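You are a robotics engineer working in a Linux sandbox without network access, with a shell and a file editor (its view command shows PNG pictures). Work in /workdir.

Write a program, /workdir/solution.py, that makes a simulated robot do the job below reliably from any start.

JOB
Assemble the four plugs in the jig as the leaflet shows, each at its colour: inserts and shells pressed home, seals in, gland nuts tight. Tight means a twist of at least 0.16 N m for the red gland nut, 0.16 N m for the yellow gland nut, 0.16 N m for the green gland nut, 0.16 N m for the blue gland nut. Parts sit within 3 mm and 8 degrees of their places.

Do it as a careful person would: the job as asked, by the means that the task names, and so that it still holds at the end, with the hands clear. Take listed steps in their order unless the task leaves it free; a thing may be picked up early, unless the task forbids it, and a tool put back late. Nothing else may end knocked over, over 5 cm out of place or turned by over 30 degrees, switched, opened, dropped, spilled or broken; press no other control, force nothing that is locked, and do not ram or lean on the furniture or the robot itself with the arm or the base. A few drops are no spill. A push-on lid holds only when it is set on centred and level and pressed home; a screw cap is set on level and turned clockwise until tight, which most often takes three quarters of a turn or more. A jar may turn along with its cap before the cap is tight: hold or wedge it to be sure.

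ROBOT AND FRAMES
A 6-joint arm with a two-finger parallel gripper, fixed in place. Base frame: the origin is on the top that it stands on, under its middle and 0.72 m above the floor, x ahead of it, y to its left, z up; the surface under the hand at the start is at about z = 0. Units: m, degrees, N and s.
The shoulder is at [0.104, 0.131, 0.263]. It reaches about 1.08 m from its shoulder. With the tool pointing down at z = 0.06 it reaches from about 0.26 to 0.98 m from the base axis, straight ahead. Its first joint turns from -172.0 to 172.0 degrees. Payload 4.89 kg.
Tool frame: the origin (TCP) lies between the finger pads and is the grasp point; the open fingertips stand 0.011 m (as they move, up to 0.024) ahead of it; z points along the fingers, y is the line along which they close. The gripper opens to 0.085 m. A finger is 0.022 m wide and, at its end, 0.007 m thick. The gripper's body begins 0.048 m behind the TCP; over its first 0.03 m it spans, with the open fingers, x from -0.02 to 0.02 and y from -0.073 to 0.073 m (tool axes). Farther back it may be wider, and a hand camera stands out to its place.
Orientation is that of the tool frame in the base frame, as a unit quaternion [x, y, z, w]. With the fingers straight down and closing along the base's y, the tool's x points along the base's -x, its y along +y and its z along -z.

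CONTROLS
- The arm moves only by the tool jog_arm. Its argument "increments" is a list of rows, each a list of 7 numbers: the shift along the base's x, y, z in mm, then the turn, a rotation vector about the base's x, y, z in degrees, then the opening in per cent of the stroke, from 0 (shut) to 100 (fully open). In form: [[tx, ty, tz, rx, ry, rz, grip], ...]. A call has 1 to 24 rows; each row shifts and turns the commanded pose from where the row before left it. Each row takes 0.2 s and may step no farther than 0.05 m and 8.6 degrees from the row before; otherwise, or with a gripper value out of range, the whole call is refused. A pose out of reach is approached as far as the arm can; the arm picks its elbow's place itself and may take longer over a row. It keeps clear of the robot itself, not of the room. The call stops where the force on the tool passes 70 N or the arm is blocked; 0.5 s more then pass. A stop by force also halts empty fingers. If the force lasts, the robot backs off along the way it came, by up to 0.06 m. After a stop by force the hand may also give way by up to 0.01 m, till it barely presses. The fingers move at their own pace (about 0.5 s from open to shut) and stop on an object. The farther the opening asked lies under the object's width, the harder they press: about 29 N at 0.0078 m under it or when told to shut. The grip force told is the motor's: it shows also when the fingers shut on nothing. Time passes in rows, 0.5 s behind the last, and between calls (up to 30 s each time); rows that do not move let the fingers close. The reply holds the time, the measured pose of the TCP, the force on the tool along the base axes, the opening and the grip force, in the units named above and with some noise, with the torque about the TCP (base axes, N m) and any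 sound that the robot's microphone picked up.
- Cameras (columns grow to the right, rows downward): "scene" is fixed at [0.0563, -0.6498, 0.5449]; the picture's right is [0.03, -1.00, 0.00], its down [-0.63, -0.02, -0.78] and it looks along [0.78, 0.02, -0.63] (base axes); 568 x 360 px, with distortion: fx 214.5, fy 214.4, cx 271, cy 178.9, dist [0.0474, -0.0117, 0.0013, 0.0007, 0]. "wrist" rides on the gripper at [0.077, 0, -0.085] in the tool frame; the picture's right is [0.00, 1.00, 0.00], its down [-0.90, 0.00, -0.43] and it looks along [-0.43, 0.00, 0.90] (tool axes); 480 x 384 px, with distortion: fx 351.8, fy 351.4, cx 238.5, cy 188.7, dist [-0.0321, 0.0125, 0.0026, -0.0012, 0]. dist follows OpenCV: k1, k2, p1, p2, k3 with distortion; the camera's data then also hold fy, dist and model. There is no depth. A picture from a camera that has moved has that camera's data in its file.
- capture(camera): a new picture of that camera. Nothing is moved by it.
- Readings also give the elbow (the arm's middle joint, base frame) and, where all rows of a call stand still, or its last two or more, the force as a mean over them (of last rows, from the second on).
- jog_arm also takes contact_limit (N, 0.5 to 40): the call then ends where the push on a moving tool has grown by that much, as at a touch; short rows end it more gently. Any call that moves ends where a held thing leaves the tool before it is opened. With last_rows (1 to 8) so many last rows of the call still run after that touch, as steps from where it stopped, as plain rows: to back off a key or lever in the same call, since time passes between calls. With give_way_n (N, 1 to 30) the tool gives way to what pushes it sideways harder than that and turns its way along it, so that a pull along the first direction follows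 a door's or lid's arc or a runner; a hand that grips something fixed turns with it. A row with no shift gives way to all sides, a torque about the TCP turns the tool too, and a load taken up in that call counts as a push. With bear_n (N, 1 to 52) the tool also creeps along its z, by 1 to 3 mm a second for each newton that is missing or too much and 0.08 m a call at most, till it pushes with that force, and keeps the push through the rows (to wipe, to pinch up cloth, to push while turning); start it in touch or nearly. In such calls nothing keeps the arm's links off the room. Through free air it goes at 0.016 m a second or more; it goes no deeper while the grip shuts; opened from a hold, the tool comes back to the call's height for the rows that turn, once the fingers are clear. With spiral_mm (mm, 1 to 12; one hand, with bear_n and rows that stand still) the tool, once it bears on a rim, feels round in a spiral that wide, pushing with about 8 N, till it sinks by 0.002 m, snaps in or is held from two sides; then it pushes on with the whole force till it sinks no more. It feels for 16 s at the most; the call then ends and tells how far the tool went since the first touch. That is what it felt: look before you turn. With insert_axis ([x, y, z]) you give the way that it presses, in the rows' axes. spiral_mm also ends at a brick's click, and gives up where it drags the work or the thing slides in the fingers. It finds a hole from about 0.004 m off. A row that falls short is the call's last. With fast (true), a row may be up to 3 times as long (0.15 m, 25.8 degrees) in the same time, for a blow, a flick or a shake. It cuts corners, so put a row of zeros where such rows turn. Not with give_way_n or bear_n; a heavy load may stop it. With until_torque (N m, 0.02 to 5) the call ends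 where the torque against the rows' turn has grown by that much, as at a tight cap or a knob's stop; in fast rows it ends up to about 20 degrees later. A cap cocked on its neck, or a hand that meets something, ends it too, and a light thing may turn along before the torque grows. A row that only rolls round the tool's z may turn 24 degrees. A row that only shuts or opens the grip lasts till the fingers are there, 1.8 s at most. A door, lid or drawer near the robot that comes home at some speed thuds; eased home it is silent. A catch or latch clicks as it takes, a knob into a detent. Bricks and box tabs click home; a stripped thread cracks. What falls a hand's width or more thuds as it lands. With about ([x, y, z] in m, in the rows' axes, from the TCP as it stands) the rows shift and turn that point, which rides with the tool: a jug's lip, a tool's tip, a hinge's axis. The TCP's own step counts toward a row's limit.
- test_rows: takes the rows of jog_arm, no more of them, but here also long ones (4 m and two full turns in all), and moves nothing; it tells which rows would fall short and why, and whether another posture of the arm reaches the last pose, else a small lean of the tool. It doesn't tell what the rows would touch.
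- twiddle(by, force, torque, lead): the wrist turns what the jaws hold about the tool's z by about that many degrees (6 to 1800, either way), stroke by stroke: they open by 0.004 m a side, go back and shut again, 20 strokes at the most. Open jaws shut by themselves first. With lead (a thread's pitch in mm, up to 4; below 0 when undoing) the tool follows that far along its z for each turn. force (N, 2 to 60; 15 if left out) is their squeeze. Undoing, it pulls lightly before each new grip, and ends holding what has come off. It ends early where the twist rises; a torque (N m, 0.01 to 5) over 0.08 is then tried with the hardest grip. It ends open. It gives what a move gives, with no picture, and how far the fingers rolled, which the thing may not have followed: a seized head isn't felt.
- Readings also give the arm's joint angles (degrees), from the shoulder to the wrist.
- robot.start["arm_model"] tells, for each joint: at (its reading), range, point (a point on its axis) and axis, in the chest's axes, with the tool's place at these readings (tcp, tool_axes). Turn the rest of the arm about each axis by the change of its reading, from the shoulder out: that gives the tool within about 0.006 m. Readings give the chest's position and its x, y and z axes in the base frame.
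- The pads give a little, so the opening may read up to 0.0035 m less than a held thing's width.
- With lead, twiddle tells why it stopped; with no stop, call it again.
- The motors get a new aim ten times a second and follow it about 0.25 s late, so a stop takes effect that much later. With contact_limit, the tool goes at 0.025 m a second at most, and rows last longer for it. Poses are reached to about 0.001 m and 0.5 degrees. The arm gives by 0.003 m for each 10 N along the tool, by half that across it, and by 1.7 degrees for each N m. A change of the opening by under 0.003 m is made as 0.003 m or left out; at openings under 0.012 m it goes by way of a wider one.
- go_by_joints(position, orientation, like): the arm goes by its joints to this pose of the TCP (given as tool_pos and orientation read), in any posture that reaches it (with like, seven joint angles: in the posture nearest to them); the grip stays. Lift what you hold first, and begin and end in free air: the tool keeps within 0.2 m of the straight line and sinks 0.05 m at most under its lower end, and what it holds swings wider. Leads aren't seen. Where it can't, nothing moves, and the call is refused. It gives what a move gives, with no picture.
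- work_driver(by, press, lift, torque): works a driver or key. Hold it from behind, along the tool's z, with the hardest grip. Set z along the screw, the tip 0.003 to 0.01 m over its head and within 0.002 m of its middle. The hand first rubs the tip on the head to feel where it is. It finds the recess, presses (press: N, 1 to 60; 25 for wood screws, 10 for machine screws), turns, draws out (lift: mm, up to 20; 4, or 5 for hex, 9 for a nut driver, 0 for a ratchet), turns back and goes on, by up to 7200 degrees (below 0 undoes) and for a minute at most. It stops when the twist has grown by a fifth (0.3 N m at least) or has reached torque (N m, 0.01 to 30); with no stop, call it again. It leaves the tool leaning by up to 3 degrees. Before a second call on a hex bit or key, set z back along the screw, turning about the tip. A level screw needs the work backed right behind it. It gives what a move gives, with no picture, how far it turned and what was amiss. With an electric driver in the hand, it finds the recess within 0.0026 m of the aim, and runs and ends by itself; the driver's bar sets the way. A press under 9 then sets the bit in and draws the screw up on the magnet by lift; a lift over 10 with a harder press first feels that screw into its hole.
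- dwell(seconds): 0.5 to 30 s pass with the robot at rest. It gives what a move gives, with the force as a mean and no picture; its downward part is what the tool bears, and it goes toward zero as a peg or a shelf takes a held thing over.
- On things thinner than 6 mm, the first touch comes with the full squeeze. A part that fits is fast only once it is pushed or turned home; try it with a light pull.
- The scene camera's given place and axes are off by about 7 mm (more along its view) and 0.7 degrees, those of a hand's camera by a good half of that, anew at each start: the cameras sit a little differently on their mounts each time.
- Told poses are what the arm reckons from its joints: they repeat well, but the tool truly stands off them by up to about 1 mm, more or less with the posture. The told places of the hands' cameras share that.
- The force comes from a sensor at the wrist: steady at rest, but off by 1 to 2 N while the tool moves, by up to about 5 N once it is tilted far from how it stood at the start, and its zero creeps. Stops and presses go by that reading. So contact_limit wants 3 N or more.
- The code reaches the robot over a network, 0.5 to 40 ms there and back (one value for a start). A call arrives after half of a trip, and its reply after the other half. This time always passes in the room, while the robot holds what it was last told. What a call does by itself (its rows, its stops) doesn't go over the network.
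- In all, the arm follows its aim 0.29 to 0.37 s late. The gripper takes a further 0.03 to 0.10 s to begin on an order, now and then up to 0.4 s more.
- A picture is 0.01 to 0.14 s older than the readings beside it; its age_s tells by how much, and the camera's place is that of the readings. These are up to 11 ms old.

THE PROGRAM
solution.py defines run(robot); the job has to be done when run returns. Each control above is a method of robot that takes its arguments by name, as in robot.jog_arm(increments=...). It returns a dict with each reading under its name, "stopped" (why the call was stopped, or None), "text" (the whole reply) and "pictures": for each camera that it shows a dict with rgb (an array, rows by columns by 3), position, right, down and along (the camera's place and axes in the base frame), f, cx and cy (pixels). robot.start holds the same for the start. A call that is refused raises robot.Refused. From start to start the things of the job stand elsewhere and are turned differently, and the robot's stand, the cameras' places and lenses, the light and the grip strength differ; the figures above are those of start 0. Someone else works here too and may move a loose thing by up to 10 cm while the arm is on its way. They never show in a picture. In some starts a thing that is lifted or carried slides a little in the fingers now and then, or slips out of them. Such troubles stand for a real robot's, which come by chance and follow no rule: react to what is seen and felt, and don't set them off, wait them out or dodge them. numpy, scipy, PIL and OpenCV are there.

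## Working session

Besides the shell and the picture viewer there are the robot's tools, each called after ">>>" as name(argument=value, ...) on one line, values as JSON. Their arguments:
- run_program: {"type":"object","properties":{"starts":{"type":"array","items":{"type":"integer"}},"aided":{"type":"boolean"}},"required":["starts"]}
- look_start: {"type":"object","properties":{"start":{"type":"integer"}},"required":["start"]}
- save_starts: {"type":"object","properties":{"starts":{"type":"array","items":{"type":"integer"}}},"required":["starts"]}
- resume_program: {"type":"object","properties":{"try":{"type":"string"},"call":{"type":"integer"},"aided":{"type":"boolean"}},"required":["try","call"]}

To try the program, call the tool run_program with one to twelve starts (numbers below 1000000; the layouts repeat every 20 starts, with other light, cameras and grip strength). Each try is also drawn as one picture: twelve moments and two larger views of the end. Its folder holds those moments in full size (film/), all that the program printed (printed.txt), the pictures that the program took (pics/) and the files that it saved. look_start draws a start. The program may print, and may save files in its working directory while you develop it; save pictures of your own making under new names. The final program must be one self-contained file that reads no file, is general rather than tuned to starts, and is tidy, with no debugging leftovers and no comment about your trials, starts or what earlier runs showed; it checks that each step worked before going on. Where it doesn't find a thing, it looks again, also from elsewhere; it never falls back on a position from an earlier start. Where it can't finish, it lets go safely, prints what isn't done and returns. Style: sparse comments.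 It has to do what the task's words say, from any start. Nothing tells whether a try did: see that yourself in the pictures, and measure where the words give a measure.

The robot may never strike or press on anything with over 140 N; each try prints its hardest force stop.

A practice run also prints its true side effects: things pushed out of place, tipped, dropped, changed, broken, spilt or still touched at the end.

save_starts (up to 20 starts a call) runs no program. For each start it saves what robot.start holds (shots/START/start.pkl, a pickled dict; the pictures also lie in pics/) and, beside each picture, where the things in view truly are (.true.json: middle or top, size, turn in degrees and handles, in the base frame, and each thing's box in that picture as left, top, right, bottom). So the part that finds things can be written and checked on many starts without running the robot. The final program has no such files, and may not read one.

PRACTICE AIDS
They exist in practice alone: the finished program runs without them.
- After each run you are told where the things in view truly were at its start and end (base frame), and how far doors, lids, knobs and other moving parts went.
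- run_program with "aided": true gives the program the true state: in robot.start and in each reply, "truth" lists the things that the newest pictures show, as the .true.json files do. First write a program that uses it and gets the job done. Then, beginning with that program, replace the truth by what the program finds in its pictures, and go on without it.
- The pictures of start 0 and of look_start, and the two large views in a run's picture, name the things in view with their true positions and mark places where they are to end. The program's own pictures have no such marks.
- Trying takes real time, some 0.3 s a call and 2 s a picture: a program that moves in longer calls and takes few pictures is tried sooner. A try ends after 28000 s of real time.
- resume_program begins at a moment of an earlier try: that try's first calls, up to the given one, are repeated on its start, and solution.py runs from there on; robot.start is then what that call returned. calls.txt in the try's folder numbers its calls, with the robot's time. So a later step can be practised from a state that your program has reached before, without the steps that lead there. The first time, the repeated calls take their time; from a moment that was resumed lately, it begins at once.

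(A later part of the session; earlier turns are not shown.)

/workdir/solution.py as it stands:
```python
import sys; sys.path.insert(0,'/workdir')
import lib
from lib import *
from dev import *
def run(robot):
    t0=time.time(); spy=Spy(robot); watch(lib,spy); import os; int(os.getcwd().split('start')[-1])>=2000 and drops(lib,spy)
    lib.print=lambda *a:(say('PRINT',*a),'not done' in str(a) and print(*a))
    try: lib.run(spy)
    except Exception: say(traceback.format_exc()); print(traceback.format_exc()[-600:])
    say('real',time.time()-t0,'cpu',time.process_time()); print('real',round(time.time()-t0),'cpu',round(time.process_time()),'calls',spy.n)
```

```bash
cd /workdir && ls && wc -l src/*.py && cat build.sh
```

```text
__pycache__
base.py
build.sh
dev.py
dev_main.py
ed.py
exp.py
lg.sh
lib.py
off.py
par.sh
pics
runs
shots
solution.py
src
start0
tmp
  103 src/10_head.py
  119 src/15_hand.py
   95 src/20_view.py
   99 src/30_jig.py
  114 src/40_parts.py
  240 src/45_fit.py
  163 src/50_bench.py
  202 src/60_arm.py
  104 src/70_stock.py
  124 src/75_grasp.py
  373 src/80_handling.py
  201 src/90_job.py
 1937 total
#!/bin/bash
# concatenates the sources; with no argument into lib.py (for offline work), with "final" into solution.py
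cd /workdir
cat src/*.py > lib.py
if [ "$1" = final ]; then cp lib.py solution.py; fi
```

```bash
cd /workdir && cat src/10_head.py src/15_hand.py src/20_view.py
```

```text
"""Assembles four plugs in their jig: inserts, shells, seals, gland nuts. Lengths are in mm."""
import contextlib
import copy
import itertools
import re

import cv2
import numpy as np
from scipy import ndimage
from scipy.optimize import least_squares
from scipy.spatial.transform import Rotation

COLOURS = ("red", "yellow", "green", "blue")
UP = np.array([0.0, 0.0, 1.0])
TOOL_DOWN = np.diag([-1.0, 1.0, -1.0])

JIG_HALF = (148.0, 35.5)
JIG_HEIGHT = 26.0
STATIONS = (-111.0, -37.0, 37.0, 111.0)
PATCH_Y, PATCH_HALF = -29.4, (17.0, 5.5)
PIN_X = 9.5
BLOCK_HALF, BLOCK_HEIGHT = 62.0, 24.0
LEAFLET_HALF, LEAFLET_HEIGHT, LEAFLET_SLOPE = 210.0, 275.0, 2.0


class Trouble(Exception):
    """A step did not work out."""


def turn(axis, degrees):
    """Rotation matrices about an axis; broadcasts over the angles."""
    axis = np.asarray(axis, float)
    vec = np.radians(np.asarray(degrees, float))[..., None] * axis / np.linalg.norm(axis, axis=-1, keepdims=True)
    return Rotation.from_rotvec(vec.reshape(-1, 3)).as_matrix().reshape(vec.shape[:-1] + (3, 3))


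def rot_z(degrees):
    return turn(UP, degrees)


def rot_y(degrees):
    return turn([0, 1, 0], degrees)


def from_rotvec(degrees):
    return Rotation.from_rotvec(degrees, degrees=True).as_matrix()


def to_rotvec(R):
    return Rotation.from_matrix(R).as_rotvec(degrees=True)


def unit(v):
    return v / np.maximum(np.linalg.norm(v, axis=-1, keepdims=True), 1e-9)


def wrap(degrees, period=360.0):
    return (degrees + period / 2) % period - period / 2


def bearing(v):
    return np.degrees(np.arctan2(v[..., 1], v[..., 0]))


def slant(v):
    """Angle between a direction and the vertical."""
    return np.degrees(np.arccos(np.clip(v[..., 2], -1, 1)))


def ramp(x, zero, one):
    return np.clip((x - zero) / (one - zero), 0, 1)


def first(item):
    return item[0]


def grid(*axes):
    return np.stack(np.meshgrid(*axes, indexing="ij"), -1).reshape(-1, len(axes)).astype(float)


class Pose:
    def __init__(self, R, p):
        self.R, self.p = np.asarray(R, float), np.asarray(p, float)

    def __matmul__(self, other):
        return Pose(self.R @ other.R, self.R @ other.p + self.p)

    def inverse(self):
        return Pose(self.R.T, -self.R.T @ self.p)

    def to_world(self, points):
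        return np.asarray(points, float) @ self.R.T + self.p

    def to_local(self, points):
        return (np.asarray(points, float) - self.p) @ self.R

    def shifted(self, by):
        return Pose(self.R, self.p + by)

    @property
    def axis(self):
        return self.R[:, 2]


# ---------------------------------------------------------------- the robot's build

SHOULDER = np.array([60.0, 0.0, 263.0])
UPPER_ARM, FOREARM, SIDE_STEP, WRIST_LINK, HAND_LENGTH = 425.0, 392.0, 133.0, 100.0, 242.0
PLATE_CENTRE, PLATE_HALF = np.array([0.0, -30.0, 87.0]), np.array([153.0, 187.0, 19.0])
FOOT_RADIUS, TURRET_RADIUS, TURRET_HEIGHT = 112.0, 135.0, 281.0
# The first joint's limit at the camera mast, by the slope of the upper arm.
MAST_SLOPES, MAST_HEADINGS = (30, 50, 64, 72, 78, 88, 98, 108, 120), (-127, -115, -107.5, -107.5, -113, -113, -105.5, -105.5, -112)
MAX_ROLL = 170.0
FULL_GAP = 85.0


def from_base(points):
    """Distance from the arm's base: a round foot, a plate that overhangs the bench, and the turret on that."""
    z = points[..., 2]
    plate = np.linalg.norm(np.maximum(np.abs(points - PLATE_CENTRE) - PLATE_HALF, 0), axis=-1)
    foot = np.linalg.norm(points[..., :2], axis=-1) - FOOT_RADIUS
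    turret = np.linalg.norm((points - SHOULDER)[..., :2], axis=-1) - TURRET_RADIUS
    return np.minimum(plate, np.where(z < PLATE_CENTRE[2], foot, np.where(z < TURRET_HEIGHT, turret, np.inf)))


def fingertip(gap):
    """How far the fingertips stand ahead of the TCP."""
    return np.sqrt(57.15 ** 2 - ((gap - 11) / 2) ** 2) - 32.85


def finger_sections(gap):
    """Cross-sections of one finger from its tip back: (z, half width, inner y, outer y)."""
    tip, inner = fingertip(gap), gap / 2
    return np.array([(tip, 11, inner, inner + 7.5), (tip - 12, 11, inner, inner + 7.5),
                     (tip - 15, 11, inner, inner + 11.5), (tip - 34, 13.5, inner, inner + 16),
                     (tip - 42, 15, inner, inner + 29), (-48, 20, 0.7 * inner, max(inner + 32, 58)),
                     (-72, 20, 0.7 * inner, max(inner + 32, 64))])


def finger_outline(gap):
    z, half, inner, outer = finger_sections(gap).T
    return np.array([[np.c_[sx * half, sy * y, z] for sx, y in ((-1, inner), (1, inner), (1, outer), (-1, outer))]
                     for sy in (-1, 1)]).transpose(0, 2, 1, 3)


def hand_points(gap):
    """Points on the fingers, the gripper's body and its camera, in the tool frame."""
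    sections = finger_sections(gap)
    points = []
    for back in (0, 6, 12, 16, 25, 34, 42, 52, 64, 78, 90):
        z = sections[0, 0] - back
        half, inner, outer = (np.interp(-z, -sections[:, 0], sections[:, i]) for i in (1, 2, 3))
        across = np.linspace(inner, outer, 2 + int((outer - inner) / 14))
        points.append(grid(np.linspace(-half, half, 5 if back == 0 else 3), np.r_[across, -across], [z]))
    ring = rot_z(np.arange(0, 360, 30))[:, :, 0] * 42
    points += [ring - z * UP for z in (74, 100, 130, 160, 190)]
    points += [grid([-20, 0, 20], [-14, 0, 14], [-48]), grid([-62, -48], [-25, 0, 25], [-66, -118]),
               grid([62, 84, 106], [-46, -23, 0, 23, 46], [-66, -104])]
    return np.concatenate(points)


class Posture:
    """The arm's joints for one or many tool poses."""

    def __init__(self, R, p):
        z = R[..., 2]
        self.wrist = p - HAND_LENGTH * z
        flat = self.wrist - SHOULDER
        radius = np.hypot(flat[..., 0], flat[..., 1])
        self.heading = bearing(flat) - np.degrees(np.arcsin(np.minimum(SIDE_STEP / radius, 1)))
        frame = rot_z(self.heading)
        ahead, self.left = frame[..., 0], frame[..., 1]
        self.out = unit(np.cross(z, self.left))
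        self.roll = np.degrees(np.arctan2((R[..., 1] * self.out).sum(-1), -(R[..., 0] * self.out).sum(-1)))
        self.knuckle = self.wrist - WRIST_LINK * self.out - SIDE_STEP * self.left
        span = self.knuckle - SHOULDER
        length = np.linalg.norm(span, axis=-1)
        bend = np.arccos(np.clip((UPPER_ARM ** 2 + length ** 2 - FOREARM ** 2) / (2 * UPPER_ARM * length), -1, 1))
        rise = np.arctan2(span[..., 2], (span * ahead).sum(-1)) + bend
        self.elbow = SHOULDER + UPPER_ARM * (np.cos(rise)[..., None] * ahead + np.sin(rise)[..., None] * UP)
        fold = (unit(self.knuckle - self.elbow) * -self.out).sum(-1)
        from_mast = self.heading - np.interp(np.degrees(rise), MAST_SLOPES, MAST_HEADINGS)
        self.strain = ramp(length, 770, 810) + ramp(length, 220, 155) + ramp(radius, 260, 190) + 0.5 * ramp(from_mast, 4, 0)
        self.in_reach = ((length < 810) & (length > 155) & (radius > 190) & (from_mast > 0) & (self.heading < 100)
                         & (np.abs(self.roll) <= MAX_ROLL) & (np.abs((z * self.left).sum(-1)) < 0.83) & (fold < 0.3))

    def links(self):
        """Centres of balls of radius 60 that cover the elbow, the forearm and the wrist."""
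        housing = [self.elbow + y * self.left for y in (165, 85)]
        forearm = [self.elbow + t * (self.knuckle - self.elbow) for t in (0, 0.25, 0.5, 0.7, 0.85, 1)]
        return np.stack(housing + forearm + [self.knuckle + y * self.left for y in (65, SIDE_STEP)] + [self.wrist], -2)


def rolled(z, p, roll):
    """The orientations with this finger direction and this angle of the last joint."""
    out = Posture(np.stack([z, z, z], -1), p).out
    x = (turn(z, roll) @ -out[..., None])[..., 0]
    return np.stack([x, np.cross(z, x), z], -1)


def straight(a, b, step=45.0, step_degrees=8.0):
    spin = to_rotvec(b.R @ a.R.T)
    count = int(max(1, np.ceil(np.linalg.norm(b.p - a.p) / step), np.ceil(np.linalg.norm(spin) / step_degrees)))
    return [Pose(from_rotvec(spin * t) @ a.R, a.p + t * (b.p - a.p)) for t in np.arange(1, count + 1) / count]


def swing(a, b):
    """Poses on an arc round the arm's base, along which the last joint stays in its range; none where it would have to jump."""
    ends = []
    for pose in (a, b):
        flat = pose.p - SHOULDER
        ends.append(np.r_[bearing(flat), np.hypot(*flat[:2]), pose.p[2], pose.axis @ rot_z(bearing(flat)), Posture(pose.R, pose.p).roll])
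    for count in range(1, 120):
        v = ends[0] + np.linspace(0, 1, count + 1)[:, None] * (ends[1] - ends[0])
        frames = rot_z(v[:, 0])
        p = frames[:, :, 0] * v[:, 1:2] + v[:, 2:3] * UP + SHOULDER * [1, 1, 0]
        R = rolled(unit((frames @ v[:, 3:6, None])[..., 0]), p, v[:, 6])
        spins = np.linalg.norm(to_rotvec(R[1:] @ R[:-1].transpose(0, 2, 1)), axis=1)
        if np.linalg.norm(np.diff(p, axis=0), axis=1).max() < 48 and spins.max() < 8.4 and count > abs(v[-1, 6] - v[0, 6]) / 30:
            return [Pose(*pose) for pose in zip(R[1:], p[1:])]
    return []


# ---------------------------------------------------------------- pictures

class View:
    """A picture, the place of its camera, and its colours measured against the bench top's."""

    def __init__(self, picture, camera, bench_tint=None):
        self.camera = camera
        self.rgb = picture["rgb"].astype(np.float32)
        self.K = np.array([[picture["f"], 0, picture["cx"]], [0, picture.get("fy", picture["f"]), picture["cy"]], [0, 0, 1.0]])
        self.dist = np.array(picture.get("dist", np.zeros(5)), float)
        self.height, self.width = self.rgb.shape[:2]
        self.clear = np.ones((self.height, self.width), np.float32)
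        logs = np.log(cv2.GaussianBlur(self.rgb, (0, 0), 0.7) + 6)
        tint = logs[..., [0, 2]] - logs[..., [1]]
        if bench_tint is None:
            green = -(tint[..., 0] + 0.35 * tint[..., 1])
            chosen = green > np.percentile(green, 80)
            bench_tint = np.append(np.median(tint[chosen], 0), np.median(logs[chosen, 1]))
        self.bench_tint = bench_tint
        self.u, self.v = (tint - bench_tint[:2]).astype(np.float32).transpose(2, 0, 1)
        self.light = (logs.max(2) - bench_tint[2]).astype(np.float32)
        self.tone = cv2.GaussianBlur(np.sqrt(self.rgb + 4), (0, 0), 0.5)
        self.maps = {}

    def shade(self, name):
        """How much each pixel looks like a colour, from 0 to 1."""
        if name not in self.maps:
            u, v, light = self.u, self.v, self.light
            rule = {
                "red": lambda: ramp(u, 0.62, 0.85) * ramp(v + 0.25 * u, -0.25, -0.05),
                "yellow": lambda: ramp(v, -0.4, -0.65) * ramp(u, 0.05, 0.15) * ramp(u + 0.15 * v, 0.5, 0.4),
                "green": lambda: ramp(u, -0.17, -0.32) * ramp(v, 0.25, 0.1),
                "blue": lambda: ramp(v, 0.32, 0.52) * ramp(u, 0.1, 0.0),
                "black": lambda: (ramp(cv2.morphologyEx(light, cv2.MORPH_BLACKHAT, np.ones((65, 65))), 0.35, 0.6) * ramp(light, -0.4, -0.65)
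                                  * ramp(np.abs(u - 0.1), 0.35, 0.25) * ramp(np.abs(v - 0.15), 0.45, 0.3)),
                "brown": lambda: ramp(u, 0.13, 0.25) * ramp(u, 0.9, 0.7) * ramp(v + 0.5 * u, -0.2, -0.05) * ramp(light, 0.6, 0.3),
                "bench": lambda: (ramp(np.abs(cv2.GaussianBlur(u + 0.3 * v, (0, 0), 1) + 0.04), 0.115, 0.085)
                                  * ramp(np.abs(v), 0.35, 0.25) * ramp(light, -1.2, -0.9) * (self.rgb.max(2) < 232)),
                "glare": lambda: (self.rgb.max(2) >= 232) & ((self.rgb.min(2) > 200) | ((np.abs(u + 0.3 * v) < 0.12) & (np.abs(v) < 0.25))),
            }[name]
            self.maps[name] = rule().astype(np.float32)
        return self.maps[name]

    def project(self, points):
        q = self.camera.to_local(points)
        depth = np.maximum(q[..., 2], 1.0)
        x, y = np.clip(q[..., 0] / depth, -1.7, 1.7), np.clip(q[..., 1] / depth, -1.7, 1.7)
        k1, k2, p1, p2, k3 = self.dist
        r = x * x + y * y
        g = 1 + r * (k1 + r * (k2 + r * k3))
        pixels = np.stack([x * g + 2 * p1 * x * y + p2 * (r + 2 * x * x), y * g + p1 * (r + 2 * y * y) + 2 * p2 * x * y], -1)
        return np.where(q[..., 2:] > 1.0, pixels * self.K.diagonal()[:2] + self.K[:2, 2], -1000.0)

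    def scale(self, point):
        """Pixels to the mm at a point."""
        return self.K[0, 0] / np.linalg.norm(point - self.camera.p)

    def rays(self, pixels):
        flat = cv2.undistortPoints(np.asarray(pixels, float).reshape(-1, 1, 2), self.K, self.dist).reshape(-1, 2)
        return unit(np.c_[flat, np.ones(len(flat))] @ self.camera.R.T).reshape(np.shape(pixels)[:-1] + (3,))

    def at(self, image, points):
        """The image's values where these points show; zero outside the picture."""
        return sample(image, self.project(points))

    def without(self, solids, margin=2):
        """The same view with these convex solids left out of account."""
        view = copy.copy(self)
        hidden = np.zeros(self.clear.shape, np.uint8)
        for points in solids:
            pixels = self.project(points)
            if (pixels > -1000).all():
                cv2.fillConvexPoly(hidden, cv2.convexHull(pixels.clip(-2000, 2000).round().astype(np.int32)), 1)
        view.clear = self.clear * (1 - cv2.dilate(hidden, np.ones((2 * margin + 1,) * 2)))
        return view


def sample(image, pixels):
    flat = pixels.reshape(-1, 2).astype(np.float32)
    padded = np.resize(flat, (len(flat) // 1024 + 1, 1024, 2))
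    values = cv2.remap(image, padded, None, cv2.INTER_LINEAR)
    return values.reshape((-1,) + image.shape[2:])[:len(flat)].reshape(pixels.shape[:-1] + image.shape[2:])


def told_camera(picture):
    u, _, v = np.linalg.svd(np.array([picture["right"], picture["down"], picture["along"]], float).T)
    return Pose(u @ v, 1000 * np.array(picture["position"]))


def level_grid(centre, half, step, z):
    """Points of a level rectangle, indexed [x, y]."""
    xs, ys = (np.arange(-(h // step), h // step + 1) * step + c for c, h in zip(centre[:2], half))
    return grid(xs, ys, [z]).reshape(len(xs), len(ys), 3)
```

```bash
cd /workdir && cat src/30_jig.py src/40_parts.py
```

```text
# ---------------------------------------------------------------- the jig

def spot_jig(view, centre, half, step):
    """Places where a picture shows a brown bar on the bench, with coloured patches on the robot's side; best first."""
    cells = level_grid(centre, (half, half), step, JIG_HEIGHT)
    brown, bench = view.at(view.shade("brown"), cells), view.at(view.shade("bench") + 0.4 * view.shade("glare"), cells)
    brown *= view.at(view.clear, cells)
    patches = view.at(np.max([view.shade(c) for c in COLOURS], 0), cells)
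    around = level_grid((0, 0), (200, 200), step, 0)
    best, best_yaw = np.full(brown.shape, -1.0), np.zeros(brown.shape)
    for yaw in np.arange(0, 360, 3.0):
        x, y = (around @ rot_z(yaw)).transpose(2, 0, 1)[:2]
        outside = np.maximum(np.abs(x) - JIG_HALF[0], np.abs(y) - JIG_HALF[1])
        patch = (np.abs(y - PATCH_Y) < PATCH_HALF[1]) & (np.abs(x[..., None] - STATIONS).min(-1) < PATCH_HALF[0])
        top, ring = (outside < 0) & ~patch, (outside > 4) & (outside < 40)

        def mean(image, where):
            return cv2.filter2D(image, -1, (where / where.sum()).astype(np.float32), borderType=cv2.BORDER_CONSTANT)

        score = mean(brown, top) * np.sqrt(np.maximum(mean(bench, ring), 0)) * (0.7 + 0.5 * mean(patches, patch))
        score *= cells @ rot_z(yaw)[:, 1] > -100
        best_yaw[score > best] = yaw
        best = np.maximum(best, score)
    peaks = np.argwhere((best == ndimage.maximum_filter(best, int(200 / step))) & (best > 0.15))
    found = [(best[i, j], Pose(rot_z(best_yaw[i, j]), cells[i, j])) for i, j in peaks]
    return sorted(found, key=lambda item: -item[0])


HOLES = np.array([(x + side * PIN_X, 0, 0) for x in STATIONS for side in (-1, 1)])
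PATCHES = np.array([(x, PATCH_Y, 0) for x in STATIONS])


def jig_marks(view, jig):
    """The pixels of the jig's holes and colour patches, as (index into HOLES + PATCHES, pixel)."""
    red = view.rgb[..., 0] + 4
    dark = ramp(cv2.GaussianBlur(red, (0, 0), 0.8) / cv2.medianBlur(red.clip(0, 255).astype(np.uint8), 19), 0.85, 0.55)
    dark = (dark * view.clear).astype(np.float32)
    shifts = grid(np.arange(-14, 15), np.arange(-14, 15), [0])
    tries = [(view.at(dark, jig.to_world(HOLES @ rot_z(yaw).T + shifts[:, None])).sum(1), yaw) for yaw in np.arange(-4, 4.1, 0.5)]
    score, yaw = max(tries, key=lambda item: item[0].max())
    if score.max() < 3:
        return []
    jig = jig @ Pose(rot_z(yaw), shifts[score.argmax()])
    marks = []
    for index, mark in enumerate(np.r_[HOLES, PATCHES]):
        is_hole = index < len(HOLES)
        around = level_grid((0, 0), (5.5, 5.5) if is_hole else (22, 8), 0.25, 0)
        for _ in range(4):
            cells = jig.to_world(mark + around)
            if view.at(view.clear, cells).min() < 0.99:
                break
            colours = view.at(view.rgb, cells)
            if is_hole:
                radius = np.linalg.norm(around, axis=-1)
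                weight = ramp(colours[..., 0] / max(np.median(colours[radius > 4, 0]), 1), 0.85, 0.6) * (radius < 4.5)
            else:
                board = np.median(np.r_[colours[:8, 20:], colours[-8:, 20:]], (0, 1))
                paint = np.median(colours[50:-50, 24:-24], (0, 1)) - board
                weight = ramp((colours - board) @ paint / max(paint @ paint, 100), 0.3, 0.7) * (around[..., 1] > -6.5)
            area = weight.sum() / 16
            if not (8 < area < 40 if is_hole else 300 < area < 450):
                break
            mark = mark + (weight[..., None] * around).sum((0, 1)) / weight.sum()
        else:
            marks.append((index, view.project(jig.to_world(mark))))
    return marks


def calibrate(views, jig, mount):
    """The jig's pose and the camera's true mount that together explain the marks in all views."""
    marks = [jig_marks(view, jig) for view in views]
    if sum(len(found) >= 6 for found in marks) < 4:
        raise Trouble("the jig's holes were not seen from enough sides")

    def unpack(x):
        return jig @ Pose(rot_z(x[3]), x[:3]), mount @ Pose(from_rotvec(x[7:10]), x[4:7])

    def misfit(x):
        new_jig, new_mount = unpack(x)
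        places = new_jig.to_world(np.r_[HOLES, PATCHES + [0, x[10], 0]])
        errors = [[(new_jig.p[2] - JIG_HEIGHT) / 3], x[4:7] / 30, x[7:10] / 3, [x[10] / 3]]
        for view, found in zip(views, marks):
            view.camera = view.tool @ new_mount
            errors += [view.project(places[index]) - pixel for index, pixel in found]
        return np.concatenate(errors)

    result = least_squares(misfit, np.zeros(11), loss="soft_l1", f_scale=0.3)
    if np.median(np.abs(misfit(result.x))) > 0.6:
        raise Trouble("the views of the jig do not agree")
    return unpack(result.x)


def station_colours(views, jig):
    spots = jig.to_world(PATCHES[:, None] + grid(np.arange(-12, 13, 4), [-2, 0, 2], [0]))
    votes = sum(np.array([view.at(view.shade(colour) * view.clear, spots).mean(1) for colour in COLOURS]) for view in views)
    order = max(itertools.permutations(range(4)), key=lambda p: votes[range(4), p].sum())
    return dict(zip(COLOURS, order))


# ---------------------------------------------------------------- the parts' shapes

RADIALS = rot_z(np.arange(0, 360, 15))[:, :, 0]


def spread(a, b, step=1.2):
    count = max(1, int(round(np.linalg.norm(b - a) / step)))
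    return a + (np.arange(count)[:, None] + 0.5) / count * (b - a)


class Lathe:
    """A round solid; its section runs counter-clockwise through (radius, z)."""

    def __init__(self, section, x=0.0):
        self.section, self.offset = np.array(section, float), np.array([x, 0.0, 0.0])
        steps = np.roll(self.section, -1, 0) - self.section
        self.normals = unit(steps[:, ::-1] * [1, -1])
        self.map = np.zeros((480, 240), np.uint8)
        cv2.fillPoly(self.map, [((self.section + [0, 30]) * 8).round().astype(np.int32)], 1)
        rings = [RADIALS * r + z * UP + self.offset for r, z in self.section]
        self.pieces = [np.r_[a, b] for a, b, step in zip(rings, rings[1:], steps) if step[1] > 0]

    def inside(self, points):
        q = points - self.offset
        rows, columns = ((q[..., 2] + 30) * 8).round().astype(int), (np.hypot(q[..., 0], q[..., 1]) * 8).round().astype(int)
        return self.map[rows.clip(0, 479), columns.clip(0, 239)] > 0

    def edges(self, eye):
        eye = eye - self.offset
        for i, ((r, z), normal) in enumerate(zip(self.section, self.normals)):
            if r > 0:
                count = int(2 * np.pi * r / 1.2)
                frames = rot_z(np.arange(count) * 360 / count)
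                ring = frames[:, :, 0] * r + z * UP
                facing = [((frames[:, :, 0] * n[0] + n[1] * UP) * (eye - ring)).sum(1) for n in (self.normals[i - 1], normal)]
                shows = (facing[0] * facing[1] < 0) | (self.normals[i - 1] @ normal < 0.5)
                yield ring[shows] + self.offset, frames[shows, :, 1]
            if normal[0] > 0.05:
                cosine = (r - normal[1] * (eye[2] - z) / normal[0]) / max(np.hypot(*eye[:2]), 1e-6)
                for side in (-1, 1) if abs(cosine) < 1 else ():
                    radial = rot_z(bearing(eye) + side * np.degrees(np.arccos(cosine)))[:, 0]
                    a, b = (radial * radius + height * UP for radius, height in self.section[[i, (i + 1) % len(self.section)]])
                    yield spread(a, b) + self.offset, np.tile(unit(b - a), (len(spread(a, b)), 1))


class Box:
    def __init__(self, centre, half):
        self.centre, self.half = np.array(centre, float), np.array(half, float)
        self.pieces = [self.centre + grid([-1, 1], [-1, 1], [-1, 1]) * self.half]

    def inside(self, points):
        return (np.abs(points - self.centre) < self.half).all(-1)

    def edges(self, eye):
        for a, b in itertools.combinations(self.pieces[0], 2):
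            if np.count_nonzero(a - b) == 1:
                yield spread(a, b), np.tile(unit(b - a), (len(spread(a, b)), 1))


class Shape:
    """A part about the middle of its bounding box, z up as it sits in the plug."""

    def __init__(self, name, body, extras=()):
        self.name, self.body, self.solids = name, body, [body, *extras]
        self.pieces = [piece for solid in self.solids for piece in solid.pieces]
        self.hull = np.unique(np.concatenate(self.pieces).round(2), axis=0)
        self.radius = np.linalg.norm(self.hull, axis=1).max()
        self.width = 2 * self.hull[:, 0].max()
        self.half_height = round(self.hull[:, 2].max())
        self.middle = np.average([piece.mean(0) for piece in body.pieces], 0, [np.ptp(piece, axis=0).prod() for piece in body.pieces])

    def edges(self, eye, solids=None):
        """Points of the outline and creases that show from the eye, with their directions."""
        points, directions = (np.concatenate(items) for items in zip(*(edge for solid in solids or self.solids for edge in solid.edges(eye))))
        sight = points[:, None] + unit(eye - points)[:, None] * np.r_[0.6, 1.2, np.arange(2, 46, 1.5)][:, None]
        outward = unit(points * [1, 1, 0]) * 0.15
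        hidden = np.any([solid.inside(sight + outward[:, None]) for solid in self.solids], 0).any(1)
        return points[~hidden], directions[~hidden]


INSERT = Shape("insert", Lathe([(0, -2.6), (18.4, -2.6), (18.5, 1.3), (15.5, 1.3), (15.5, 11.9), (0, 11.9)]), [
    *(Lathe([(0, -22), (1, -22), (1.9, -20), (1.9, -2.6), (0, -2.6)], x) for x in (-PIN_X, PIN_X)),
    *(Box((x, 0, 16), (2.9, 3.95, 4.05)) for x in (-PIN_X, PIN_X)),
    *(Lathe([(0, 20), (2.15, 20), (2.15, 21.8), (0, 21.8)], x) for x in (-PIN_X, PIN_X)),
    Box((0, 0, 16.3), (0.75, 3.75, 4.4))])
SHELL = Shape("shell", Lathe([(16, -21.7), (18.45, -21.7), (18.7, -18), (18.7, 4.7), (17.7, 7.9), (12, 12), (10.1, 14.2),
                              (9.7, 21.7), (6.9, 21.7), (6.9, 8), (16, 2)]))
NUT = Shape("gland nut", Lathe([(10, -10.6), (13.5, -10.6), (13.9, -7), (13.9, 7), (13, 11), (4.7, 11), (4.7, 8.3), (10, 8.3)]))
SEAL = Shape("seal", Lathe([(3.6, -8.6), (6.25, -8.6), (6.55, -6.5), (6.55, 6.5), (6.25, 8.6), (3.6, 8.6)]))
BLOCK = Shape("block", Box((0, 0, 0), (BLOCK_HALF, BLOCK_HALF, BLOCK_HEIGHT / 2)))


class Part:
    """A part; its pose is None while it is in the hand or not found."""

    def __init__(self, shape, colour):
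        self.shape, self.colour = shape, colour
        self.pose, self.station, self.tries = None, None, 0
        self.rests, self.failed_grasps = [], []

    def __str__(self):
        return self.shape.name if self.shape is SEAL else f"{self.colour} {self.shape.name}"

    @property
    def centre(self):
        return self.pose.p

    def solids(self):
        return [self.pose.to_world(piece) for piece in self.shape.pieces]

    def hull(self):
        return self.pose.to_world(self.shape.hull)
```

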